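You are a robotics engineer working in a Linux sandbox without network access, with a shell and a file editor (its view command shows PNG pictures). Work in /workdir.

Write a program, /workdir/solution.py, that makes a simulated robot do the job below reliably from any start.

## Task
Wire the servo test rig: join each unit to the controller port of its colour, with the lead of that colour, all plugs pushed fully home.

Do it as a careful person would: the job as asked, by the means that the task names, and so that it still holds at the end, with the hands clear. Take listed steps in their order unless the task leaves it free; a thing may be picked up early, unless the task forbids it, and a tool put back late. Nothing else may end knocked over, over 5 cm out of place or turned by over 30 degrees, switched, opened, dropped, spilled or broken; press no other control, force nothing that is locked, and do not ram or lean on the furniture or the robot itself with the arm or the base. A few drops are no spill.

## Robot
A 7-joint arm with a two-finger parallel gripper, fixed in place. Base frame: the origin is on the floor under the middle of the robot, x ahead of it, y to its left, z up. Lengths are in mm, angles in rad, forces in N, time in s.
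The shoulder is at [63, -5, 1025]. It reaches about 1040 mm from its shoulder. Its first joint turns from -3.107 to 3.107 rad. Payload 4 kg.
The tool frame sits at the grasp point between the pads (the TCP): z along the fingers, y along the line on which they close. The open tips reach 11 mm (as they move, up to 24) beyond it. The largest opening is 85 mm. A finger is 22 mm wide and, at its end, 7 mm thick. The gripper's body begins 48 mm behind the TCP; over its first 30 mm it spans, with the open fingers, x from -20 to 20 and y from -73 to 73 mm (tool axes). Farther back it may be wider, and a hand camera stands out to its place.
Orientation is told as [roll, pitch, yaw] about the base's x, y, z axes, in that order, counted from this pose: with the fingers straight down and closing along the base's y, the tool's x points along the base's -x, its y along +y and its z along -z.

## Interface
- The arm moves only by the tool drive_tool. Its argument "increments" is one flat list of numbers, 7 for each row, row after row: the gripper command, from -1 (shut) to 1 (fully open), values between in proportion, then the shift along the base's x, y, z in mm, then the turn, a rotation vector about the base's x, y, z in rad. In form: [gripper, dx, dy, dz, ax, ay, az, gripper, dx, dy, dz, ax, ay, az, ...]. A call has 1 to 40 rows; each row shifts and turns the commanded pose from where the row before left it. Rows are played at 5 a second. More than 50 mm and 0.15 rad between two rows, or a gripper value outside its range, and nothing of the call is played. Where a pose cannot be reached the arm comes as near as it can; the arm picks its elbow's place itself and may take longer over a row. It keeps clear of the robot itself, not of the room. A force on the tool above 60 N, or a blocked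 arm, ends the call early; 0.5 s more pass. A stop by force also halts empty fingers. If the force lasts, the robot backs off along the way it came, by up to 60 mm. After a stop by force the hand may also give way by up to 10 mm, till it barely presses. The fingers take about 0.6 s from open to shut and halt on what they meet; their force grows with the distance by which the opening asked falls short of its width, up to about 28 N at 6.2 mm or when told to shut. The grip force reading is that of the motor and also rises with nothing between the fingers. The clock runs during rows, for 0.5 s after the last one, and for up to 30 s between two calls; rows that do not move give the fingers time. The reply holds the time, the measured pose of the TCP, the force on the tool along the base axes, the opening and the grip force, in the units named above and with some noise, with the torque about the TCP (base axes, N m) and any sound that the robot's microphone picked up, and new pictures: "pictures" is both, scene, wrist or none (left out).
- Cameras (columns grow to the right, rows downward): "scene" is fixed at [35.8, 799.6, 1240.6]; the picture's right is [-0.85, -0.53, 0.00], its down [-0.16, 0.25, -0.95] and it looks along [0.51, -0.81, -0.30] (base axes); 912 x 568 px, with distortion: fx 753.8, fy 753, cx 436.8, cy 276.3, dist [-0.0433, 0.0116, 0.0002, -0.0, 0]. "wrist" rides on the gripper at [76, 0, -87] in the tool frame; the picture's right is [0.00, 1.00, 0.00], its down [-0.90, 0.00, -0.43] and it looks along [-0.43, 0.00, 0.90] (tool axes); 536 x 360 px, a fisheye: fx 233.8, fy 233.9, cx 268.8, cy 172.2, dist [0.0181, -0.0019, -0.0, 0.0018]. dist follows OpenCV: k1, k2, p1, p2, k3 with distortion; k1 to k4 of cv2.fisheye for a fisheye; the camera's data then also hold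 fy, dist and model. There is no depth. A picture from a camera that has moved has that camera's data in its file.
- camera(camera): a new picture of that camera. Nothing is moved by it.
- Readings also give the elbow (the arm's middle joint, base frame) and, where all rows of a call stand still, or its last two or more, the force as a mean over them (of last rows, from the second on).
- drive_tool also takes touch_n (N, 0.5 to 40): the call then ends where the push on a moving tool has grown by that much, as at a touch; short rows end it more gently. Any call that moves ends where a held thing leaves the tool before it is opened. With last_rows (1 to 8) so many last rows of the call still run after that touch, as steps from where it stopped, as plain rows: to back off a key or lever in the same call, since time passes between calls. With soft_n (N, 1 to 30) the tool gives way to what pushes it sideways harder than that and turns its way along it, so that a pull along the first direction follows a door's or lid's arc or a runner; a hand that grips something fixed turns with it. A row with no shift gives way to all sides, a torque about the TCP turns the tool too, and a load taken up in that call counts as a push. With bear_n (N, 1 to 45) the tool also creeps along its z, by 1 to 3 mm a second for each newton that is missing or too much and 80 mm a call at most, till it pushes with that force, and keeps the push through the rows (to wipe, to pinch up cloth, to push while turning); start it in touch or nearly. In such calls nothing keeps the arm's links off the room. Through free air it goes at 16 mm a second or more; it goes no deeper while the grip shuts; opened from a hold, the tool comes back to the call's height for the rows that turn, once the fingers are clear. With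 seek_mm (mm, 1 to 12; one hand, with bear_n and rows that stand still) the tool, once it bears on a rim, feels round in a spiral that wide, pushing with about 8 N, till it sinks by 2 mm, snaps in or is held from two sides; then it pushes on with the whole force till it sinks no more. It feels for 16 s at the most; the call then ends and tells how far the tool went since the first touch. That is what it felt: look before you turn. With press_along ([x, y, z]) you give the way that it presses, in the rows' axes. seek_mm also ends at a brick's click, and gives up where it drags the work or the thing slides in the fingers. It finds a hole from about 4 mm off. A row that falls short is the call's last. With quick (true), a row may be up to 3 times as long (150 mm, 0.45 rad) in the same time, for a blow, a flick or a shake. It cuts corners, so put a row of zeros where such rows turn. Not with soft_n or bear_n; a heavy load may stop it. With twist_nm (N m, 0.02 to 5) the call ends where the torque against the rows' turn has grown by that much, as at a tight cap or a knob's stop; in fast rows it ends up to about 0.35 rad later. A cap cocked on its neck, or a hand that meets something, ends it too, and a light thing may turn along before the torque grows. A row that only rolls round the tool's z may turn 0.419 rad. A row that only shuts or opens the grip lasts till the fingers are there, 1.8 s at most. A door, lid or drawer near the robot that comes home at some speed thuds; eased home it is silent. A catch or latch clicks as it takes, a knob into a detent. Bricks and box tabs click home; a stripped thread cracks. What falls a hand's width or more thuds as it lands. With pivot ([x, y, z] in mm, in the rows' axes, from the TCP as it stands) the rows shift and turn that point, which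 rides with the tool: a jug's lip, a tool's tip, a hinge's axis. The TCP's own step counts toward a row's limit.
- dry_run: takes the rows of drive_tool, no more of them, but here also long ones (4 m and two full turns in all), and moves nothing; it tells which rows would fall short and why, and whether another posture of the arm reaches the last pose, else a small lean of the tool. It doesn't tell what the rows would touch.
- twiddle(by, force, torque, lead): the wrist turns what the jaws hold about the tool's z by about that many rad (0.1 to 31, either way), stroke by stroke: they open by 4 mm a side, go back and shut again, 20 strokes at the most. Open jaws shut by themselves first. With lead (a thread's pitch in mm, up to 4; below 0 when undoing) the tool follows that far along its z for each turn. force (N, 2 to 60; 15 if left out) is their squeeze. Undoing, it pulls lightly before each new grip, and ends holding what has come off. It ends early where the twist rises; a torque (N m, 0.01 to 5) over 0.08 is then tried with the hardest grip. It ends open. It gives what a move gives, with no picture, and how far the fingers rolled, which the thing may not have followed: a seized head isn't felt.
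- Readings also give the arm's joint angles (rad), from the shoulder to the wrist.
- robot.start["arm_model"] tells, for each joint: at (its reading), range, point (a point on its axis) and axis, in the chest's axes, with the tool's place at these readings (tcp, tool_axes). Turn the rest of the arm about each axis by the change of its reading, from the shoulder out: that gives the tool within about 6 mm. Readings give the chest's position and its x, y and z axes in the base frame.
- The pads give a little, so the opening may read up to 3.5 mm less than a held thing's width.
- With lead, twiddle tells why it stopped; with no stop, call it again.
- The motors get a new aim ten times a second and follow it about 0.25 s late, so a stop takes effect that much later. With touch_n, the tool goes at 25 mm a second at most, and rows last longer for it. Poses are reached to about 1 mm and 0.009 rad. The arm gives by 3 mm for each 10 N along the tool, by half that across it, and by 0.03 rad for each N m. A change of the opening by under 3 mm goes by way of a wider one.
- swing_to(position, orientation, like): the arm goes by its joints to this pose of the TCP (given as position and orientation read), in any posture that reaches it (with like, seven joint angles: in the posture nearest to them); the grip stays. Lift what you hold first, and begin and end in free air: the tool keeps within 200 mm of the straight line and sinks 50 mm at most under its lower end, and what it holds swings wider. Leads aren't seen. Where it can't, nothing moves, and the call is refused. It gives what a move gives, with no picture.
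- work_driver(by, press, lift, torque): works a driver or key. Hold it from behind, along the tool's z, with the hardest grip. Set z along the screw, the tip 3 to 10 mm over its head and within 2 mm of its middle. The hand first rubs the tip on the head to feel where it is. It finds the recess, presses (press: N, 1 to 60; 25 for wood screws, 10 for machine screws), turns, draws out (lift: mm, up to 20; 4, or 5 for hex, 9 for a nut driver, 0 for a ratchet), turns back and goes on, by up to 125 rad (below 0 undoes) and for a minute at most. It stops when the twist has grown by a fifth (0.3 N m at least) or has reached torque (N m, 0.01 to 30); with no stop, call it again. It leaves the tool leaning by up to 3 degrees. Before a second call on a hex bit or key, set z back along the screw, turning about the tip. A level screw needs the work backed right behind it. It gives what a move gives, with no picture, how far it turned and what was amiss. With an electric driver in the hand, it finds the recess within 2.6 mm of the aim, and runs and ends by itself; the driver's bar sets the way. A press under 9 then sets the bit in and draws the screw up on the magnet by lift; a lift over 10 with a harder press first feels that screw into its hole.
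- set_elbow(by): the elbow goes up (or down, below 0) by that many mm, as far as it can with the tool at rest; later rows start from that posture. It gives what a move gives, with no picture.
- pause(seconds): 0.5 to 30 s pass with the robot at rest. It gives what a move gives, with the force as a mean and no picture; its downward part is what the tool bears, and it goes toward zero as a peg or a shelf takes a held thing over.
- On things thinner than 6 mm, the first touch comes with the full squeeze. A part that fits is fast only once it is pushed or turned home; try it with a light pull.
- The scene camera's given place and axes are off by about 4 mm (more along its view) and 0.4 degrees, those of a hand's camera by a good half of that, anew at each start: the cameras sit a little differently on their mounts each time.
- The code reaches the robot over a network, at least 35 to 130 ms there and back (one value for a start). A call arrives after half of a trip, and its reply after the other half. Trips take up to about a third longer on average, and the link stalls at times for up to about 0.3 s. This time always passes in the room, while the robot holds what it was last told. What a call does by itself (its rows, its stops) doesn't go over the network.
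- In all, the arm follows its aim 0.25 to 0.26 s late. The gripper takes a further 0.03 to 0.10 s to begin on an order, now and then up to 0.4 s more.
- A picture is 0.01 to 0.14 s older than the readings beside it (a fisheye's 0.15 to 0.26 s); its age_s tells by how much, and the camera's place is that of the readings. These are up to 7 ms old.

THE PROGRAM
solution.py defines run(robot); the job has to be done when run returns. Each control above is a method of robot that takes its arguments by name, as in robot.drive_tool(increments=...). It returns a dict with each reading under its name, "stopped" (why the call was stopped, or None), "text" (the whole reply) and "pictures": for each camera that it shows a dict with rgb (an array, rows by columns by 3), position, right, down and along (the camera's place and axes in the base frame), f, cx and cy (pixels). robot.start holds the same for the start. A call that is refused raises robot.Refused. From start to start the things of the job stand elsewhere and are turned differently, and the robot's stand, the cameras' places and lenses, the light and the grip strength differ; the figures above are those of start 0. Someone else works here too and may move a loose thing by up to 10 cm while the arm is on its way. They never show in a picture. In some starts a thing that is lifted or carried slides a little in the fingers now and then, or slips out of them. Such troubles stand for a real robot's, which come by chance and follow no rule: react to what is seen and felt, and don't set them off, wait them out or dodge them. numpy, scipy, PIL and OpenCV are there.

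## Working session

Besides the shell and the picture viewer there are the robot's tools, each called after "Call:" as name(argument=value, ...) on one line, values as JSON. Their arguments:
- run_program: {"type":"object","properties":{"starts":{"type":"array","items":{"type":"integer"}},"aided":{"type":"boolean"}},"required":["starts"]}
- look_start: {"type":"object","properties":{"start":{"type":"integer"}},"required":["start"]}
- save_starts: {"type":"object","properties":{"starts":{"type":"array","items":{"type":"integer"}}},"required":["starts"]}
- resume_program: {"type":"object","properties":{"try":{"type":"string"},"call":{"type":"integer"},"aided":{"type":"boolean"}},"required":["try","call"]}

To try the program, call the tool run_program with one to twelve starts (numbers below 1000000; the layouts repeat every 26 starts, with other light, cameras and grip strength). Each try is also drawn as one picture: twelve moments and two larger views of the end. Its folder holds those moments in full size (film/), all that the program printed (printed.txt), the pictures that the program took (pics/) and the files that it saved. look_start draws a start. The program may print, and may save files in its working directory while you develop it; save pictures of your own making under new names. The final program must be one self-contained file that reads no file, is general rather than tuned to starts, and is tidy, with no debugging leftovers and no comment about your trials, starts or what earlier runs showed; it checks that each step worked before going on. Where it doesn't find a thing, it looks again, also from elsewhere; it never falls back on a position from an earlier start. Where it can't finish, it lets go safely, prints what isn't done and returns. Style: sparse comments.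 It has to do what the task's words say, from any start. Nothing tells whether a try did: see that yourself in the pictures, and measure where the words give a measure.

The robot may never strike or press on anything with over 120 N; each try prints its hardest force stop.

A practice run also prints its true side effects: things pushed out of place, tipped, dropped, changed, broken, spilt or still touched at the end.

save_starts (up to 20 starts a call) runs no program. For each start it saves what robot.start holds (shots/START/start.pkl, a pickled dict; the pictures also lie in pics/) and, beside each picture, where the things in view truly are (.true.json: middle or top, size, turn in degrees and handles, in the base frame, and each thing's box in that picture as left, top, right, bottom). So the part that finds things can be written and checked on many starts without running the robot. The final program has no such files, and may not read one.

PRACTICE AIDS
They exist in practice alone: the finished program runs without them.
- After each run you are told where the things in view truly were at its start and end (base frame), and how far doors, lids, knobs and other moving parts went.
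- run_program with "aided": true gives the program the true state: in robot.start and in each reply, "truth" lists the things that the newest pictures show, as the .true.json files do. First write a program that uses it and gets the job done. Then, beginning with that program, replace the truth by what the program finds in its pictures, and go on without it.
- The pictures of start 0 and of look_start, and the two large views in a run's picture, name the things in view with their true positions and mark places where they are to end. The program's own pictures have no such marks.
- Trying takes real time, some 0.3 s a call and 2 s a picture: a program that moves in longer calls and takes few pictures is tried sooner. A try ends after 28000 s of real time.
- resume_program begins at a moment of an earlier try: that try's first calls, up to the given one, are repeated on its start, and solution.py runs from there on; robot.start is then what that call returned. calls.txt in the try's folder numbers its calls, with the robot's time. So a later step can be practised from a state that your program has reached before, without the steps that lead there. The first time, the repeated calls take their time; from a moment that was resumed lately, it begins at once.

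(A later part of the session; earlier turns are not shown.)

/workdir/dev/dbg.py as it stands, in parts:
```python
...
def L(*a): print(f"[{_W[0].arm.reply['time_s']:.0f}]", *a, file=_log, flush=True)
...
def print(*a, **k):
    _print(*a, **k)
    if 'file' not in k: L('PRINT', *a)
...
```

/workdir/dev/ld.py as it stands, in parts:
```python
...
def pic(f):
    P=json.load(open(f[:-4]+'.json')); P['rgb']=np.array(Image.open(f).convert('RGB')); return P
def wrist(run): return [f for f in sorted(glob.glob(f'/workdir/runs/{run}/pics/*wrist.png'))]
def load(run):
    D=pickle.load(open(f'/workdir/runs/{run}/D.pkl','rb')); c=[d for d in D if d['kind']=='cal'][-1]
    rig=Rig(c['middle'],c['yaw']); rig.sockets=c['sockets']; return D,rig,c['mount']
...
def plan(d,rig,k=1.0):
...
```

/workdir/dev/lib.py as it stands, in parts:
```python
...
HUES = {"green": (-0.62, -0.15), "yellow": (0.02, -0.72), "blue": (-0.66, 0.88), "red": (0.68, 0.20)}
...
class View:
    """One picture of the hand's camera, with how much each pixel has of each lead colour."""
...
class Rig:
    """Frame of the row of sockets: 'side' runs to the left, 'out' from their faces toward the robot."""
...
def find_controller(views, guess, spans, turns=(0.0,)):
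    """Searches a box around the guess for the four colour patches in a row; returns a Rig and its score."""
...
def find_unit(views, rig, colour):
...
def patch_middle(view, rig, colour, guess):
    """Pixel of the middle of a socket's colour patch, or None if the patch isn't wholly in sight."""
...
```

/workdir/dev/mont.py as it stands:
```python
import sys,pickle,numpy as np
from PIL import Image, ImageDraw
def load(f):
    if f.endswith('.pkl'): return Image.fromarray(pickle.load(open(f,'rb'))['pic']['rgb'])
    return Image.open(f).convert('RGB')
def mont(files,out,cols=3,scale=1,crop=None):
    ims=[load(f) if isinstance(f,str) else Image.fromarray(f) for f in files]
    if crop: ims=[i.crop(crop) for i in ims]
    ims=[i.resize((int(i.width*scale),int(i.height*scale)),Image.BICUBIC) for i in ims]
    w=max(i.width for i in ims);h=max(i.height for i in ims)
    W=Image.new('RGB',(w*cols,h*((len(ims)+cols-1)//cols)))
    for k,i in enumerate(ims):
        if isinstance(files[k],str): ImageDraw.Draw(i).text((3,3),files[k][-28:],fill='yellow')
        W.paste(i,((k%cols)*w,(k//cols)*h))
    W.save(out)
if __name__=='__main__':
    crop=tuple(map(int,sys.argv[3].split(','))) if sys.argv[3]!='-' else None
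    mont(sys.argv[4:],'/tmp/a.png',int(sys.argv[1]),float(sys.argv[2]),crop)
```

Call:
run_program(starts=[1,3,4,5,6,7,8,9,10,11,12,13], aided=true)

```text
start 1: the program ran to its end; ended at 494 s after 236 calls; force stops 0; side effects: none; picture: runs/009_start1/film.png
truly, at the start (base frame, mm): green lead middle [581.0, 334.0, 853.0]; green plug middle [573.0, 483.0, 856.0], turned 3.0 degrees; green plug middle [588.0, 185.0, 856.0], turned 3.0 degrees; yellow lead middle [514.0, 395.0, 853.0]; yellow plug middle [532.0, 543.0, 856.0], turned -7.0 degrees; yellow plug middle [496.0, 247.0, 856.0], turned -7.0 degrees; blue lead middle [504.0, -69.0, 853.0]; blue plug middle [505.0, 78.0, 856.0], turned 0.0 degrees; blue plug middle [499.0, -215.0, 856.0], turned -3.0 degrees; red lead middle [532.0, 33.0, 853.0]; red plug middle [521.0, 179.0, 856.0], turned 5.0 degrees; red plug middle [544.0, -114.0, 856.0], turned 5.0 degrees
truly, at the end (base frame, mm): green lead middle [534.0, 290.0, 869.0]; green plug middle [602.0, 380.0, 880.0], turned -90.0 degrees; green plug middle [602.0, 203.0, 880.0], turned 90.0 degrees; yellow lead middle [525.0, 219.0, 869.0]; yellow plug middle [602.0, 288.0, 880.0], turned -90.0 degrees; yellow plug middle [602.0, 161.0, 880.0], turned 90.0 degrees; blue lead middle [524.0, 61.0, 871.0]; blue plug middle [599.0, 119.0, 880.0], turned -90.0 degrees; blue plug middle [599.0, -8.0, 880.0], turned 90.0 degrees; red lead middle [534.0, -8.0, 871.0]; red plug middle [600.0, 77.0, 880.0], turned -90.0 degrees; red plug middle [600.0, -100.0, 880.0], turned 90.0 degrees
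truly, parts that move: wire cutters handle turns from 0 (shut) to 22 (open) degrees: -0 at the start, -0 to -0 on the way, -0 at the end
no loose plug can be taken
no loose plug can be taken
All four leads are plugged in.

start 3: the program ran to its end; ended at 445 s after 225 calls; force stops 0; side effects: none; picture: runs/009_start3/film.png
truly, at the start (base frame, mm): green lead middle [612.0, 206.0, 853.0]; green plug middle [617.0, 355.0, 856.0], turned -2.0 degrees; green plug middle [606.0, 57.0, 856.0], turned -2.0 degrees; yellow lead middle [552.0, 260.0, 853.0]; yellow plug middle [579.0, 407.0, 856.0], turned -10.0 degrees; yellow plug middle [526.0, 113.0, 856.0], turned -10.0 degrees; blue lead middle [556.0, -185.0, 853.0]; blue plug middle [557.0, -38.0, 856.0], turned -1.0 degrees; blue plug middle [554.0, -331.0, 856.0], turned -1.0 degrees; red lead middle [632.0, -177.0, 853.0]; red plug middle [609.0, -32.0, 856.0], turned 9.0 degrees; red plug middle [656.0, -321.0, 856.0], turned 9.0 degrees
truly, at the end (base frame, mm): green lead middle [584.0, 188.0, 871.0]; green plug middle [652.0, 280.0, 880.0], turned -90.0 degrees; green plug middle [652.0, 103.0, 880.0], turned 90.0 degrees; yellow lead middle [575.0, 119.0, 870.0]; yellow plug middle [652.0, 188.0, 880.0], turned -90.0 degrees; yellow plug middle [652.0, 61.0, 880.0], turned 90.0 degrees; blue lead middle [574.0, -40.0, 869.0]; blue plug middle [649.0, 19.0, 880.0], turned -90.0 degrees; blue plug middle [649.0, -108.0, 880.0], turned 90.0 degrees; red lead middle [584.0, -109.0, 869.0]; red plug middle [650.0, -23.0, 880.0], turned -90.0 degrees; red plug middle [650.0, -200.0, 880.0], turned 90.0 degrees
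truly, parts that move: wire cutters handle turns from 0 (shut) to 22 (open) degrees: -0 at the start, -0 to -0 on the way, -0 at the end
All four leads are plugged in.

start 4: the program ran to its end; ended at 447 s after 218 calls; force stops 0; side effects: none; picture: runs/009_start4/film.png
truly, at the start (base frame, mm): green lead middle [642.0, 118.0, 853.0]; green plug middle [643.0, 267.0, 856.0], turned -1.0 degrees; green plug middle [640.0, -31.0, 856.0], turned -1.0 degrees; yellow lead middle [578.0, 128.0, 853.0]; yellow plug middle [573.0, 277.0, 856.0], turned 2.0 degrees; yellow plug middle [585.0, -21.0, 856.0], turned 2.0 degrees; blue lead middle [583.0, -267.0, 853.0]; blue plug middle [585.0, -121.0, 856.0], turned -1.0 degrees; blue plug middle [580.0, -414.0, 856.0], turned -1.0 degrees; red lead middle [660.0, -281.0, 853.0]; red plug middle [675.0, -135.0, 856.0], turned -5.0 degrees; red plug middle [647.0, -427.0, 856.0], turned -5.0 degrees
truly, at the end (base frame, mm): green lead middle [634.0, 88.0, 871.0]; green plug middle [702.0, 180.0, 880.0], turned -90.0 degrees; green plug middle [702.0, 3.0, 880.0], turned 90.0 degrees; yellow lead middle [624.0, 19.0, 870.0]; yellow plug middle [702.0, 88.0, 880.0], turned -90.0 degrees; yellow plug middle [702.0, -39.0, 880.0], turned 90.0 degrees; blue lead middle [625.0, -140.0, 868.0]; blue plug middle [699.0, -81.0, 880.0], turned -90.0 degrees; blue plug middle [699.0, -208.0, 880.0], turned 90.0 degrees; red lead middle [635.0, -209.0, 869.0]; red plug middle [700.0, -123.0, 880.0], turned -90.0 degrees; red plug middle [700.0, -300.0, 880.0], turned 90.0 degrees; wire cutters middle [903.0, 152.0, 855.0], turned -21.0 degrees; wire cutters handle middle [902.0, 184.0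, 856.0], turned to -0.0 degrees (shut 0.0, open 22.0); camera tripod middle [1055.0, 161.0, 1115.0], turned -39.0 degrees
truly, parts that move: wire cutters handle turns from 0 (shut) to 22 (open) degrees: -0 at the start, -0 to -0 on the way, -0 at the end
All four leads are plugged in.

start 5: the program ran to its end; ended at 450 s after 225 calls; force stops 0; side effects: none; picture: runs/009_start5/film.png
truly, at the start (base frame, mm): green lead middle [591.0, 324.0, 853.0]; green plug middle [586.0, 472.0, 856.0], turned 2.0 degrees; green plug middle [594.0, 174.0, 856.0], turned 2.0 degrees; yellow lead middle [545.0, 287.0, 853.0]; yellow plug middle [541.0, 436.0, 856.0], turned 2.0 degrees; yellow plug middle [550.0, 138.0, 856.0], turned 2.0 degrees; blue lead middle [534.0, -113.0, 853.0]; blue plug middle [530.0, 33.0, 856.0], turned 1.0 degrees; blue plug middle [538.0, -259.0, 856.0], turned 1.0 degrees; red lead middle [589.0, -70.0, 853.0]; red plug middle [589.0, 76.0, 856.0], turned 0.0 degrees; red plug middle [590.0, -217.0, 856.0], turned 0.0 degrees
truly, at the end (base frame, mm): green lead middle [584.0, 239.0, 870.0]; green plug middle [652.0, 330.0, 880.0], turned -90.0 degrees; green plug middle [652.0, 153.0, 880.0], turned 90.0 degrees; yellow lead middle [575.0, 169.0, 870.0]; yellow plug middle [652.0, 238.0, 880.0], turned -90.0 degrees; yellow plug middle [652.0, 111.0, 880.0], turned 90.0 degrees; blue lead middle [574.0, 10.0, 870.0]; blue plug middle [650.0, 69.0, 880.0], turned -90.0 degrees; blue plug middle [649.0, -58.0, 880.0], turned 90.0 degrees; red lead middle [584.0, -59.0, 871.0]; red plug middle [650.0, 27.0, 880.0], turned -90.0 degrees; red plug middle [650.0, -150.0, 880.0], turned 90.0 degrees
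truly, parts that move: wire cutters handle turns from 0 (shut) to 22 (open) degrees: -0 at the start, -0 to -0 on the way, -0 at the end
All four leads are plugged in.

start 6: the program ran to its end; ended at 564 s after 253 calls; force stops 0; side effects: none; picture: runs/009_start6/film.png
truly, at the start (base frame, mm): green lead middle [514.0, 229.0, 855.0]; green plug middle [544.0, 375.0, 856.0], turned -9.0 degrees; green plug middle [483.0, 84.0, 856.0], turned -8.0 degrees; yellow lead middle [519.0, 301.0, 853.0]; yellow plug middle [518.0, 450.0, 856.0], turned -1.0 degrees; yellow plug middle [521.0, 152.0, 856.0], turned -1.0 degrees; blue lead middle [462.0, -176.0, 853.0]; blue plug middle [460.0, -29.0, 856.0], turned 1.0 degrees; blue plug middle [463.0, -322.0, 856.0], turned 1.0 degrees; red lead middle [518.0, -138.0, 853.0]; red plug middle [516.0, 9.0, 856.0], turned 1.0 degrees; red plug middle [522.0, -285.0, 856.0], turned 1.0 degrees
truly, at the end (base frame, mm): green lead middle [467.0, 190.0, 867.0]; green plug middle [552.0, 280.0, 880.0], turned 90.0 degrees; green plug middle [467.0, 49.0, 857.0], turned -158.0 degrees; yellow lead middle [475.0, 123.0, 865.0]; yellow plug middle [552.0, 188.0, 880.0], turned -90.0 degrees; yellow plug middle [552.0, 61.0, 880.0], turned 90.0 degrees; blue lead middle [475.0, -40.0, 869.0]; blue plug middle [549.0, 19.0, 880.0], turned -90.0 degrees; blue plug middle [549.0, -108.0, 880.0], turned 90.0 degrees; red lead middle [484.0, -109.0, 870.0]; red plug middle [550.0, -23.0, 880.0], turned -90.0 degrees; red plug middle [550.0, -200.0, 880.0], turned 90.0 degrees
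truly, parts that move: wire cutters handle turns from 0 (shut) to 22 (open) degrees: -0 at the start, -0 to -0 on the way, -0 at the end
no loose plug can be taken
no loose plug can be taken
no loose plug can be taken
no loose plug can be taken
no loose plug can be taken
no loose plug can be taken
no loose plug can be taken
no loose plug can be taken
Stopped: too many setbacks. Not plugged home: green port.

start 7: the program ran to its end; ended at 465 s after 222 calls; force stops 0; side effects: none; picture: runs/009_start7/film.png
truly, at the start (base frame, mm): green lead middle [613.0, 275.0, 853.0]; green plug middle [603.0, 424.0, 856.0], turned 4.0 degrees; green plug middle [622.0, 126.0, 856.0], turned 4.0 degrees; yellow lead middle [542.0, 304.0, 853.0]; yellow plug middle [552.0, 453.0, 856.0], turned -4.0 degrees; yellow plug middle [534.0, 155.0, 856.0], turned -4.0 degrees; blue lead middle [537.0, -154.0, 853.0]; blue plug middle [537.0, -8.0, 856.0], turned 0.0 degrees; blue plug middle [538.0, -301.0, 856.0], turned 0.0 degrees; red lead middle [588.0, -145.0, 853.0]; red plug middle [572.0, 1.0, 856.0], turned 6.0 degrees; red plug middle [604.0, -291.0, 856.0], turned 6.0 degrees
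truly, at the end (base frame, mm): green lead middle [584.0, 238.0, 871.0]; green plug middle [652.0, 330.0, 880.0], turned -90.0 degrees; green plug middle [652.0, 153.0, 880.0], turned 90.0 degrees; yellow lead middle [574.0, 169.0, 870.0]; yellow plug middle [652.0, 238.0, 880.0], turned -90.0 degrees; yellow plug middle [652.0, 111.0, 880.0], turned 90.0 degrees; blue lead middle [574.0, 10.0, 870.0]; blue plug middle [650.0, 69.0, 880.0], turned -90.0 degrees; blue plug middle [649.0, -58.0, 880.0], turned 90.0 degrees; red lead middle [584.0, -59.0, 870.0]; red plug middle [650.0, 27.0, 880.0], turned -90.0 degrees; red plug middle [650.0, -150.0, 880.0], turned 90.0 degrees; wire cutters middle [853.0, 302.0, 855.0], turned -21.0 degrees; wire cutters handle middle [852.0, 334.0, 856.0], turned to -0.0 degrees (shut 0.0, open 22.0); camera tripod middle [1005.0, 311.0, 1115.0], turned -39.0 degrees
truly, parts that move: wire cutters handle turns from 0 (shut) to 22 (open) degrees: -0 at the start, -0 to -0 on the way, -0 at the end
All four leads are plugged in.

start 8: the program ran to its end; ended at 477 s after 235 calls; force stops 0; side effects: none; picture: runs/009_start8/film.png
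truly, at the start (base frame, mm): green lead middle [625.0, 284.0, 853.0]; green plug middle [642.0, 432.0, 856.0], turned -7.0 degrees; green plug middle [607.0, 136.0, 856.0], turned -7.0 degrees; yellow lead middle [529.0, 274.0, 853.0]; yellow plug middle [533.0, 423.0, 856.0], turned -1.0 degrees; yellow plug middle [526.0, 125.0, 856.0], turned -1.0 degrees; blue lead middle [557.0, -148.0, 853.0]; blue plug middle [556.0, -2.0, 856.0], turned 0.0 degrees; blue plug middle [558.0, -295.0, 856.0], turned 0.0 degrees; red lead middle [610.0, -141.0, 853.0]; red plug middle [624.0, 5.0, 856.0], turned -5.0 degrees; red plug middle [597.0, -287.0, 856.0], turned -5.0 degrees
truly, at the end (base frame, mm): green lead middle [584.0, 188.0, 870.0]; green plug middle [652.0, 280.0, 880.0], turned -90.0 degrees; green plug middle [652.0, 103.0, 880.0], turned 90.0 degrees; yellow lead middle [575.0, 119.0, 870.0]; yellow plug middle [652.0, 188.0, 880.0], turned -90.0 degrees; yellow plug middle [652.0, 61.0, 880.0], turned 90.0 degrees; blue lead middle [574.0, -40.0, 870.0]; blue plug middle [649.0, 19.0, 880.0], turned -90.0 degrees; blue plug middle [649.0, -108.0, 880.0], turned 90.0 degrees; red lead middle [584.0, -109.0, 871.0]; red plug middle [650.0, -23.0, 880.0], turned -90.0 degrees; red plug middle [650.0, -200.0, 880.0], turned 90.0 degrees; wire cutters middle [853.0, 252.0, 855.0], turned -21.0 degrees; wire cutters handle middle [852.0, 284.0, 856.0], turned to -0.0 degrees (shut 0.0, open 22.0); camera tripod middle [1005.0, 261.0, 1115.0], turned -39.0 degrees
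truly, parts that move: wire cutters handle turns from 0 (shut) to 22 (open) degrees: -0 at the start, -0 to -0 on the way, -0 at the end
the blue unit is not found
All four leads are plugged in.

start 9: the program ran to its end; ended at 455 s after 231 calls; force stops 0; side effects: none; picture: runs/009_start9/film.png
truly, at the start (base frame, mm): green lead middle [552.0, 255.0, 853.0]; green plug middle [534.0, 403.0, 856.0], turned 6.0 degrees; green plug middle [567.0, 107.0, 856.0], turned 6.0 degrees; yellow lead middle [492.0, 282.0, 853.0]; yellow plug middle [485.0, 431.0, 856.0], turned 3.0 degrees; yellow plug middle [500.0, 133.0, 856.0], turned 3.0 degrees; blue lead middle [496.0, -126.0, 853.0]; blue plug middle [510.0, 20.0, 856.0], turned -5.0 degrees; blue plug middle [483.0, -272.0, 856.0], turned -5.0 degrees; red lead middle [576.0, -125.0, 853.0]; red plug middle [578.0, 22.0, 856.0], turned -1.0 degrees; red plug middle [575.0, -272.0, 856.0], turned -1.0 degrees
truly, at the end (base frame, mm): green lead middle [534.0, 189.0, 870.0]; green plug middle [602.0, 280.0, 880.0], turned -90.0 degrees; green plug middle [602.0, 103.0, 880.0], turned 90.0 degrees; yellow lead middle [525.0, 119.0, 869.0]; yellow plug middle [602.0, 188.0, 880.0], turned -90.0 degrees; yellow plug middle [602.0, 61.0, 880.0], turned 90.0 degrees; blue lead middle [524.0, -40.0, 871.0]; blue plug middle [600.0, 19.0, 880.0], turned -90.0 degrees; blue plug middle [599.0, -108.0, 880.0], turned 90.0 degrees; red lead middle [534.0, -108.0, 870.0]; red plug middle [600.0, -23.0, 880.0], turned -90.0 degrees; red plug middle [600.0, -200.0, 880.0], turned 90.0 degrees; wire cutters middle [803.0, 252.0, 855.0], turned -21.0 degrees; wire cutters handle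 middle [802.0, 284.0, 856.0], turned to -0.0 degrees (shut 0.0, open 22.0); camera tripod middle [955.0, 261.0, 1115.0], turned -39.0 degrees
truly, parts that move: wire cutters handle turns from 0 (shut) to 22 (open) degrees: -0 at the start, -0 to -0 on the way, -0 at the end
All four leads are plugged in.

start 10: the program ran to its end; ended at 525 s after 256 calls; force stops 0; side effects: none; picture: runs/009_start10/film.png
truly, at the start (base frame, mm): green lead middle [664.0, 115.0, 853.0]; green plug middle [653.0, 264.0, 856.0], turned 4.0 degrees; green plug middle [673.0, -33.0, 856.0], turned 4.0 degrees; yellow lead middle [611.0, 155.0, 853.0]; yellow plug middle [596.0, 303.0, 856.0], turned 6.0 degrees; yellow plug middle [627.0, 7.0, 856.0], turned 6.0 degrees; blue lead middle [605.0, -303.0, 853.0]; blue plug middle [606.0, -156.0, 856.0], turned 0.0 degrees; blue plug middle [605.0, -449.0, 856.0], turned 0.0 degrees; red lead middle [640.0, -238.0, 853.0]; red plug middle [640.0, -92.0, 856.0], turned 0.0 degrees; red plug middle [640.0, -385.0, 856.0], turned 0.0 degrees
truly, at the end (base frame, mm): green lead middle [633.0, 87.0, 861.0]; green plug middle [702.0, 180.0, 880.0], turned -90.0 degrees; green plug middle [674.0, -43.0, 857.0], turned 32.0 degrees; yellow lead middle [625.0, 19.0, 870.0]; yellow plug middle [702.0, 88.0, 880.0], turned -90.0 degrees; yellow plug middle [702.0, -39.0, 880.0], turned 90.0 degrees; blue lead middle [624.0, -140.0, 870.0]; blue plug middle [699.0, -81.0, 880.0], turned -90.0 degrees; blue plug middle [699.0, -208.0, 880.0], turned 90.0 degrees; red lead middle [634.0, -209.0, 870.0]; red plug middle [700.0, -123.0, 880.0], turned -90.0 degrees; red plug middle [700.0, -300.0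, 880.0], turned 90.0 degrees; wire cutters middle [903.0, 152.0, 855.0], turned -21.0 degrees; wire cutters handle middle [902.0, 184.0, 856.0], turned to -0.0 degrees (shut 0.0, open 22.0); camera tripod middle [1055.0, 161.0, 1115.0], turned -39.0 degrees
truly, parts that move: wire cutters handle turns from 0 (shut) to 22 (open) degrees: -0 at the start, -0 to -0 on the way, -0 at the end
no loose plug can be taken
no loose plug can be taken
no loose plug can be taken
no loose plug can be taken
no loose plug can be taken
no loose plug can be taken
no loose plug can be taken
no loose plug can be taken
Stopped: too many setbacks. Not plugged home: green port.

start 11: the program ran to its end; ended at 518 s after 248 calls; force stops 0; side effects: none; picture: runs/009_start11/film.png
truly, at the start (base frame, mm): green lead middle [627.0, 187.0, 853.0]; green plug middle [618.0, 336.0, 856.0], turned 3.0 degrees; green plug middle [634.0, 38.0, 856.0], turned 3.0 degrees; yellow lead middle [572.0, 305.0, 853.0]; yellow plug middle [566.0, 454.0, 856.0], turned 2.0 degrees; yellow plug middle [578.0, 156.0, 856.0], turned 2.0 degrees; blue lead middle [543.0, -165.0, 853.0]; blue plug middle [534.0, -18.0, 856.0], turned 7.0 degrees; blue plug middle [542.0, -311.0, 856.0], turned -3.0 degrees; red lead middle [589.0, -67.0, 853.0]; red plug middle [542.0, 72.0, 856.0], turned 19.0 degrees; red plug middle [637.0, -205.0, 856.0], turned 19.0 degrees
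truly, at the end (base frame, mm): green lead middle [599.0, 226.0, 868.0]; green plug middle [652.0, 330.0, 880.0], turned -90.0 degrees; green plug middle [652.0, 153.0, 880.0], turned 90.0 degrees; yellow lead middle [579.0, 189.0, 865.0]; yellow plug middle [652.0, 238.0, 880.0], turned -90.0 degrees; yellow plug middle [652.0, 111.0, 880.0], turned 90.0 degrees; blue lead middle [574.0, 10.0, 870.0]; blue plug middle [650.0, 69.0, 880.0], turned -90.0 degrees; blue plug middle [649.0, -58.0, 880.0], turned 90.0 degrees; red lead middle [584.0, -59.0, 870.0]; red plug middle [650.0, 27.0, 880.0], turned -90.0 degrees; red plug middle [650.0, -150.0, 880.0], turned 90.0 degrees; wire cutters middle [853.0, 302.0, 855.0], turned -21.0 degrees; wire cutters handle middle [852.0, 334.0, 856.0], turned to -0.0 degrees (shut 0.0, open 22.0); camera tripod middle [1005.0, 311.0, 1115.0], turned -39.0 degrees
truly, parts that move: wire cutters handle turns from 0 (shut) to 22 (open) degrees: -0 at the start, -0 to -0 on the way, -0 at the end
the blue plug stops 4.0 mm short
All four leads are plugged in.

start 12: the program ran to its end; ended at 465 s after 234 calls; force stops 0; side effects: none; picture: runs/009_start12/film.png
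truly, at the start (base frame, mm): green lead middle [513.0, 154.0, 853.0]; green plug middle [517.0, 303.0, 856.0], turned -2.0 degrees; green plug middle [507.0, 5.0, 856.0], turned -2.0 degrees; yellow lead middle [447.0, 168.0, 853.0]; yellow plug middle [449.0, 317.0, 856.0], turned -1.0 degrees; yellow plug middle [445.0, 19.0, 856.0], turned -1.0 degrees; blue lead middle [476.0, -270.0, 853.0]; blue plug middle [454.0, -126.0, 856.0], turned 9.0 degrees; blue plug middle [498.0, -415.0, 856.0], turned 9.0 degrees; red lead middle [540.0, -207.0, 853.0]; red plug middle [531.0, -61.0, 856.0], turned 4.0 degrees; red plug middle [550.0, -353.0, 856.0], turned 4.0 degrees
truly, at the end (base frame, mm): green lead middle [484.0, 139.0, 871.0]; green plug middle [552.0, 230.0, 880.0], turned -90.0 degrees; green plug middle [552.0, 53.0, 880.0], turned 90.0 degrees; yellow lead middle [475.0, 69.0, 870.0]; yellow plug middle [552.0, 138.0, 880.0], turned -90.0 degrees; yellow plug middle [552.0, 11.0, 880.0], turned 90.0 degrees; blue lead middle [474.0, -90.0, 869.0]; blue plug middle [550.0, -31.0, 880.0], turned -90.0 degrees; blue plug middle [549.0, -158.0, 880.0], turned 90.0 degrees; red lead middle [484.0, -159.0, 869.0]; red plug middle [550.0, -73.0, 880.0], turned -90.0 degrees; red plug middle [550.0, -250.0, 880.0], turned 90.0 degrees; wire cutters middle [753.0, 202.0, 855.0], turned -21.0 degrees; wire cutters handle middle [752.0, 234.0, 856.0], turned to -0.0 degrees (shut 0.0, open 22.0); camera tripod middle [905.0, 212.0, 1115.0], turned -39.0 degrees
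truly, parts that move: wire cutters handle turns from 0 (shut) to 22 (open) degrees: -0 at the start, -0 to -0 on the way, -0 at the end
All four leads are plugged in.

start 13: the program ran to its end; ended at 488 s after 234 calls; force stops 0; side effects: none; picture: runs/009_start13/film.png
truly, at the start (base frame, mm): green lead middle [681.0, 210.0, 853.0]; green plug middle [709.0, 356.0, 856.0], turned -11.0 degrees; green plug middle [652.0, 64.0, 856.0], turned -11.0 degrees; yellow lead middle [602.0, 223.0, 853.0]; yellow plug middle [614.0, 372.0, 856.0], turned -4.0 degrees; yellow plug middle [592.0, 75.0, 856.0], turned -4.0 degrees; blue lead middle [594.0, -202.0, 853.0]; blue plug middle [608.0, -57.0, 856.0], turned -5.0 degrees; blue plug middle [581.0, -348.0, 856.0], turned -5.0 degrees; red lead middle [685.0, -153.0, 853.0]; red plug middle [686.0, -6.0, 856.0], turned 0.0 degrees; red plug middle [684.0, -300.0, 856.0], turned 0.0 degrees
truly, at the end (base frame, mm): green lead middle [634.0, 139.0, 869.0]; green plug middle [702.0, 230.0, 880.0], turned -90.0 degrees; green plug middle [702.0, 53.0, 880.0], turned 90.0 degrees; yellow lead middle [625.0, 69.0, 868.0]; yellow plug middle [702.0, 138.0, 880.0], turned -90.0 degrees; yellow plug middle [702.0, 11.0, 880.0], turned 90.0 degrees; blue lead middle [624.0, -90.0, 870.0]; blue plug middle [699.0, -31.0, 880.0], turned -90.0 degrees; blue plug middle [699.0, -158.0, 880.0], turned 90.0 degrees; red lead middle [634.0, -159.0, 870.0]; red plug middle [700.0, -73.0, 880.0], turned -90.0 degrees; red plug middle [700.0, -250.0, 880.0], turned 90.0 degrees
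truly, parts that move: wire cutters handle turns from 0 (shut) to 22 (open) degrees: -0 at the start, -0 to -0 on the way, -0 at the end
the sockets are not seen well enough [('green', 'unit')]
the sockets are not seen well enough [('green', 'unit')]
All four leads are plugged in.
```

```bash
cd /workdir/dev; python3 - <<'E'
from ld import *
ims=[]
cols=[]
for r in ('009_start6','009_start10','009_start11'):
    D,rig,m=load(r); L=[plan(d,rig,.62) for d in D if d['kind']=='look'][:10]; cols.append(L+[L[-1]]*(10-len(L)))
mont([i for p in zip(*cols) for i in p],'/tmp/b.png',3)
E
cd ../runs; for s in 6 10; do echo == $s; grep -E "grasp|PRINT" 009_start$s/log.txt | uniq -f3 | head -34 | cut -c1-130 | grep -E "None|PRINT| g\[" | head -12; done; echo == 1; grep -B4 -A3 PRINT 009_start1/log.txt | head -20 | cut -c1-200; echo == 11; grep -B8 -A12 "PRINT the blue" 009_start11/log.txt | cut -c1-230; grep -h STOP 009*/log.txt | grep -v "row [5-9]: the force on the tool changed" | cut -c1-80,190-300
```

```text
== 6
[253]   grasp y[262.   69.    6.5] y80 r0 m0.00 None
[301]   grasp y[263.   68.    6.5] y80 r0 m0.00 None
[301]   grasp g[49.  92.   6.5] y-90 r0 m0.00 None
[301]   grasp g[334.   32.    6.5] y70 r0 m0.00 open 24.0 lean 0.0 room 11.4 back 0 roll 0.00 at [-2.   0.  19.5]
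[310]   grasp g[332.5  31.8   6.5] y70 r-0 m0.06 open 24.0 lean 0.0 room 11.0 back 0 roll 0.00 at [-2.  -0.  19.5]
[348]   grasp g[38.  96.   6.5] y-60 r0 m0.00 None
[398]   grasp g[12.  98.   6.5] y-70 r0 m0.00 open 20.0 lean 0.0 room -2.0 back 0 roll 0.16 at [ 0.5 -0.3 21.2]
[408]   grasp g[12.3 98.1  6.5] y-68 r-0 m0.07 None
[410] PRINT no loose plug can be taken
[423]   grasp g[12.  97.   6.5] y-70 r0 m0.00 open 20.0 lean 0.0 room -1.6 back 0 roll 0.16 at [ 0.5 -0.3 21.2]
[431]   grasp g[12.1 97.6  6.5] y-68 r-0 m0.07 None
[433] PRINT no loose plug can be taken
== 10
[157]   grasp g[30.  40.   6.5] y-90 r0 m0.00 None
[217]   grasp g[29.  40.   6.5] y-90 r0 m0.00 None
[265]   grasp g[29.  40.   6.5] y-90 r0 m0.00 None
[363]   grasp g[30.  40.   6.5] y-90 r0 m0.00 None
[363]   grasp g[322.   59.    6.5] y90 r0 m0.00 open 24.0 lean 0.0 room 23.5 back 0 roll 0.00 at [-2.  -0.  19.5]
[373]   grasp g[319.9  60.9   6.5] y94 r-0 m0.08 open 24.0 lean 0.0 room 24.7 back 0 roll 0.00 at [-2.   0.  19.5]
[414]   grasp g[19.  40.   6.5] y-60 r0 m0.00 None
[414] PRINT no loose plug can be taken
[430]   grasp g[17.  39.   6.5] y-60 r0 m0.00 None
[430] PRINT no loose plug can be taken
[444]   grasp g[20.  41.   6.5] y-60 r0 m0.00 None
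[444] PRINT no loose plug can be taken
== 1
[391]   push ('green', 'unit') 5.9:-5,-1,-1 3.8:-11,-3,0 0.6:-9,-2,0 -0.4:-15,-4,1 -0.4:-17,-3,1 yz [-1.  -1.4]
[406] LOOK gaps {'gu': -0.2, 'yp': 0.8, 'yu': 0.0, 'bp': -0.1, 'bu': 0.2, 'rp': -0.7, 'ru': -0.6} q [0.2, 0.66, 0.95, 1.38, 2.53, -1.3, 0.77]
[406]    loose g(37,25,-50)
[406]   grasp g[37.  25.   6.5] y-50 r0 m0.00 None
[406] PRINT no loose plug can be taken
[421] LOOK gaps {'gu': -0.7, 'yp': 0.3, 'yu': -0.2, 'bp': 0.3, 'bu': 0.4, 'rp': -0.7, 'ru': -0.4} q [0.99, 1.03, 0.93, 0.56, 2.43, -1.65, -0.54]
[421]    loose g(32,20,-50)
[421]   grasp g[32.  20.   6.5] y-50 r0 m0.00 None
[421] PRINT no loose plug can be taken
[437] LOOK gaps {'gu': 0.2, 'yp': 0.7, 'yu': 0.1, 'bp': -0.1, 'bu': 0.3, 'rp': -0.6, 'ru': -0.4} q [0.12, 0.7, 0.96, 1.33, 2.5, -1.33, 0.84]
[437]    loose g(37,26,-50)
[437]   grasp g[37.  26.   6.5] y-50 r0 m0.00 open 20.0 lean 0.28 room -1.9 back 28 roll 0.00 at [-7.1 -0.  23.6]
--
[464]   push ('green', 'port') 12.6:0,0,-0 9.3:-4,0,1 yz [0.7 0.4]
[472]   push ('green', 'port') 5.5:-6,-0,2 3.2:-12,-1,2 -0.4:-9,-0,1 -0.5:-16,-1,3 -0.5:-17,-1,2 yz [ 0.4 -0.3]
[487] LOOK gaps {'gp': 0.4, 'gu': -0.1, 'yp': 0.5, 'yu': 0.2, 'bp': 0.3, 'bu': 0.4, 'rp': 0.0, 'ru': -0.2} q [0.13, 0.7, 0.99, 1.32, 2.48, -1.34, 0.85]
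[487]    loose 
[487] PRINT All four leads are plugged in.
== 11
[322]    loose b(-403,120,-90) b(-108,130,100) r(-283,37,-60)
[322]   grasp b[-108.   130.     6.5] y100 r0 m0.00 open 28.0 lean 0.0 room 5.8 back 0 roll -0.16 at [-2.   0.4 21.9]
[330] inspect b[-108.   130.     6.5] y100 r0 m0.00 -> [('b[-109.3  129.4    7.4] y96 r1 m0.18', 'err [-0.1  0.3  1.4] yaw -1 tilt 90'), ('b[-108.9  129.9    6.5] y97 r0 m0.10', 'err [0.3 0.8 0.5] yaw -0 tilt 90')]
[330]   grasp b[-108.9  129.9    6.5] y97 r0 m0.10 open 28.0 lean 0.0 room 6.3 back 0 roll -0.16 at [-2.   0.4 21.9]
[338]   held [-1.3  0.  22.9] off -0.8 misfit 0.16 err [ 0.3 -0.4 -0.4] yaw -0 tilt 90 w 17.6 F [-0.1 -0.3  0.7] z 879.3
[344]   held [-0.5  0.  22.9] off 1.0 misfit 0.17 err [-0.5  0.1 -0. ] yaw 0 tilt 90 w 17.6 F [ 0.1 -0.1 -0.4] z 902.9
[351]   push ('blue', 'port') 8.8:-0,0,-1 6.8:-7,-1,1 yz [-0.1  0. ]
[354]   push ('blue', 'port') 5.4:-15,-1,3 4.0:-16,-1,3 yz [-0.4  0.2]
[358] PRINT the blue plug stops 4.0 mm short
[370] LOOK gaps {'gp': -1.2, 'gu': -1.2, 'yp': -0.3, 'yu': -0.2, 'bp': 3.4, 'rp': -0.9} q [0.9, 1.03, 0.99, 0.56, 2.36, -1.67, -0.42]
[370]    loose b(-245,133,-90) r(-283,37,-60)
[387]   push ('blue', 'port') 0.3:-9,-1,4 -1.0:-13,-0,4 -1.0:-20,-1,5 yz [-0.1  0.7]
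[403] LOOK gaps {'gp': -0.8, 'gu': -1.1, 'yp': -0.8, 'yu': -0.7, 'bp': -0.1, 'rp': -1.1} q [0.86, 0.98, 0.99, 0.71, 2.39, -1.6, -0.27]
[403]    loose b(-245,133,-90) r(-282,38,-60)
[403]   grasp b[-245.   133.     6.5] y-90 r0 m0.00 open 28.0 lean 0.0 room 31.0 back 0 roll 0.00 at [-2.  -0.  19.5]
[412] inspect b[-245.   133.     6.5] y-90 r0 m0.00 -> [('b[-244.3  132.5    7.6] y-90 r-1 m0.17', 'err [0.1 0.7 1.5] yaw 1 tilt 90'), ('b[-244.9  132.5    6.5] y-91 r-0 m0.11', 'err [0.7 0.7 0.5] yaw 0 tilt 90')]
[412]   grasp b[-244.9  132.5    6.5] y-91 r-0 m0.11 open 28.0 lean 0.0 room 30.0 back 0 roll 0.00 at [-2.   0.  19.5]
[421]   held [-2.1  0.  19. ] off -0.1 misfit 0.14 err [ 0.7 -0.5 -0.5] yaw 0 tilt 90 w 16.8 F [-0.2  0.1 -0.1] z 875.5
[426]   held [-1.9  0.  19. ] off 0.8 misfit 0.19 err [0.  0.  0.3] yaw -0 tilt 90 w 17.0 F [ 0.3  0.3 -0.6] z 899.3
[435]   push ('blue', 'unit') 9.3:-1,-0,2 6.8:-5,1,1 yz [-0.2  0.3]
[441]   push ('blue', 'unit') 4.5:-10,0,3 1.0:-9,0,1 0.4:-14,1,2 0.5:-17,0,3 yz [-0.2  0.5]
[45]   STOP stopped in row 11: the force on the tool changed by as much as was a0.  -0.6  0.4]
```

View /tmp/b.png

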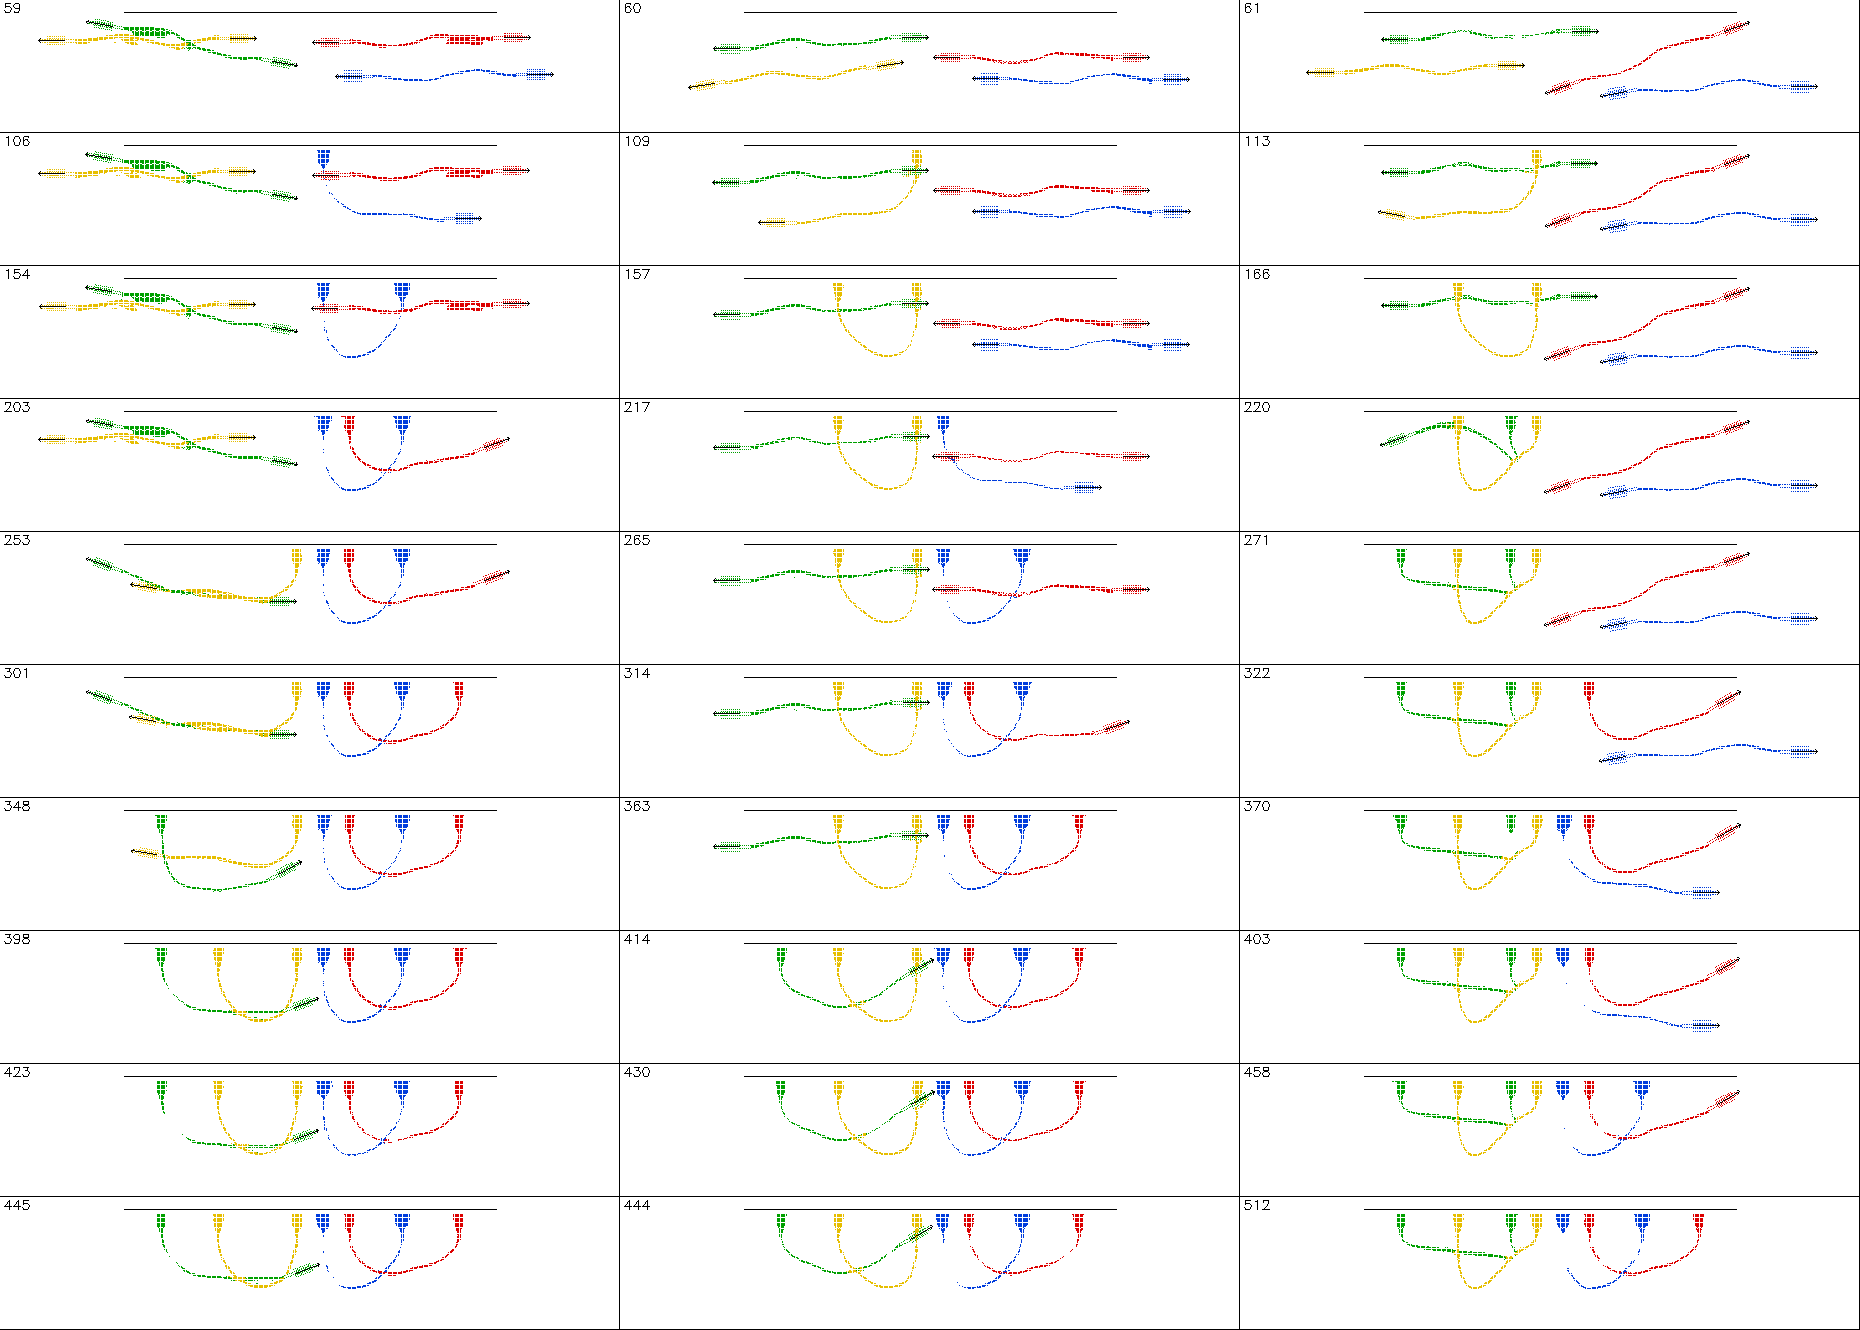

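```bash
cd /workdir/dev; cat > mv.py <<'E'
from ld import *
import sys,os
for r in sorted(glob.glob(f'/workdir/runs/{sys.argv[1]}_*')):
    r=os.path.basename(r); D,rig,m=load(r); prev=None; out=[]
    s=int(r.split('start')[1])%26
    T=json.load(open(glob.glob(f'/workdir/shots/{s}/pics/*scene.true.json')[0]))['things']
    prev=[(t['name'].split()[0],np.array(t['centre']),9) for t in T if 'plug' in t['name']]; pg={}
    for d in D:
        if d['kind']!='look': continue
        new=[k[0] for k,g in d['gaps'].items() if g is not None and pg.get(k) is None]; pg=d['gaps']
        for p in d['loose']:
            dist=min([np.linalg.norm(p['middle']-c) for n,c,_ in prev if n==p['colour']] or [999])
            if dist>9 and p['colour'] not in new: out.append(f"t{d['t']:.0f} {p['colour']} {dist:.0f}")
        prev=[(p['colour'],p['middle'],0) for p in d['loose']]
    H=[d['off'] for d in D if d['kind']=='held']
    print(r,out,'offs',[None if h is None else round(h,1) for h in H if h is None or abs(h)>1.5])
E
python3 mv.py 009; python3 - <<'E'
from ld import *
import lib
for r in ('009_start8','009_start13'):
    D,rig,m=load(r); F=wrist(r); V=[View(pic(f),np.zeros(6)) for f in F[3:10]]
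    g,sc=find_controller(V[2:5],Rig(rig.middle+[2,-2,-6],0),(24,24,15),np.arange(-2,3)*.06); print(g.middle,rig.middle,g.yaw,sc,m)
    for c in HUES:
        try: u=find_unit(V,g,c); print(c,u-rig.sockets[c,'unit'],[patch_middle(v,g,c,u) is not None for v in V],[patch_middle(v,rig,c,rig.sockets[c,'unit']) is not None for v in V])
        except Trouble as e: print(e)
    if r.endswith('13'): mont([v.rgb for v in V[:3]]+[(v.maps['green']*190).astype('u1') for v in V[:3]],'/tmp/c.png',3)
E
grep -E "controller|cal|PRINT" ../runs/009_start{8,13}/log.txt
```

```text
009_start1 [] offs [2.6, 1.5]
009_start10 [] offs []
009_start11 [] offs []
009_start12 [] offs []
009_start13 [] offs []
009_start3 [] offs []
009_start4 [] offs []
009_start5 [] offs []
009_start6 ['t253 green 11', 't253 green 12', 't398 green 26'] offs []
009_start7 [] offs [1.7, 1.8]
009_start8 [] offs []
009_start9 [] offs []
[674.   41.  864.9] [663.   40.  879.9] 0.0 0.6929344 [-2.   2.  -3.2 -0.   0.  -0. ]
green [-1.2  0.9  0. ] [True, True, False, True, False, False, False] [True, True, False, True, False, False, False]
yellow [ 2.   2.9 -2.9] [True, True, True, False, False, False, False] [True, True, True, False, False, False, False]
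the blue unit is not found
red [-0.9  4.2 -3.1] [False, False, False, True, False, True, True] [False, False, False, True, False, True, True]
[715.3 -11.9 874. ] [713.3  -9.9 880. ] 0.0 0.7602577 [ 0.4  2.  -3.6  0.  -0.  -0. ]
green [ -9.9 114.5 -21. ] [False, False, False, False, False, False, False] [True, True, False, True, False, False, False]
yellow [-0.8 -0.5 -2.9] [True, True, True, False, False, False, False] [True, True, True, False, False, False, False]
blue [-1.  -0.8 -3. ] [False, False, False, False, True, True, True] [False, False, False, False, True, True, True]
red [-0.7 -1.9 -3.1] [False, False, False, True, False, True, True] [False, False, False, True, False, True, True]
../runs/009_start8/log.txt:[16] controller [664.  42. 880.] 0.66
../runs/009_start8/log.txt:[35] controller [670.  42. 871.] 0.68
../runs/009_start8/log.txt:[35] PRINT the blue unit is not found
../runs/009_start8/log.txt:[53] controller [667.  42. 874.] 0.71
../runs/009_start8/log.txt:[53] cal [663.   40.  880.6] -0.0002 [-2.   2.8 -3.6] ()
../runs/009_start8/log.txt:[66] cal [663.   40.  879.9] -0.0005 [-2.   2.  -3.2] (np.float64(849.8435849516569),)
../runs/009_start8/log.txt:[472] PRINT All four leads are plugged in.
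../runs/009_start13/log.txt:[14] controller [715. -12. 874.] 0.8
../runs/009_start13/log.txt:[32] controller [718. -12. 871.] 0.78
../runs/009_start13/log.txt:[32] PRINT the sockets are not seen well enough [('green', 'unit')]
../runs/009_start13/log.txt:[53] controller [718. -12. 871.] 0.78
../runs/009_start13/log.txt:[53] PRINT the sockets are not seen well enough [('green', 'unit')]
../runs/009_start13/log.txt:[74] controller [715.  -9. 874.] 0.71
../runs/009_start13/log.txt:[74] cal [713.3  -9.9 880.6] -0.0002 [ 0.4  2.5 -4. ] ()
../runs/009_start13/log.txt:[88] cal [713.3  -9.9 880. ] -0.0002 [ 0.4  2.  -3.6] (np.float64(849.9698498789548),)
../runs/009_start13/log.txt:[481] PRINT All four leads are plugged in.
```

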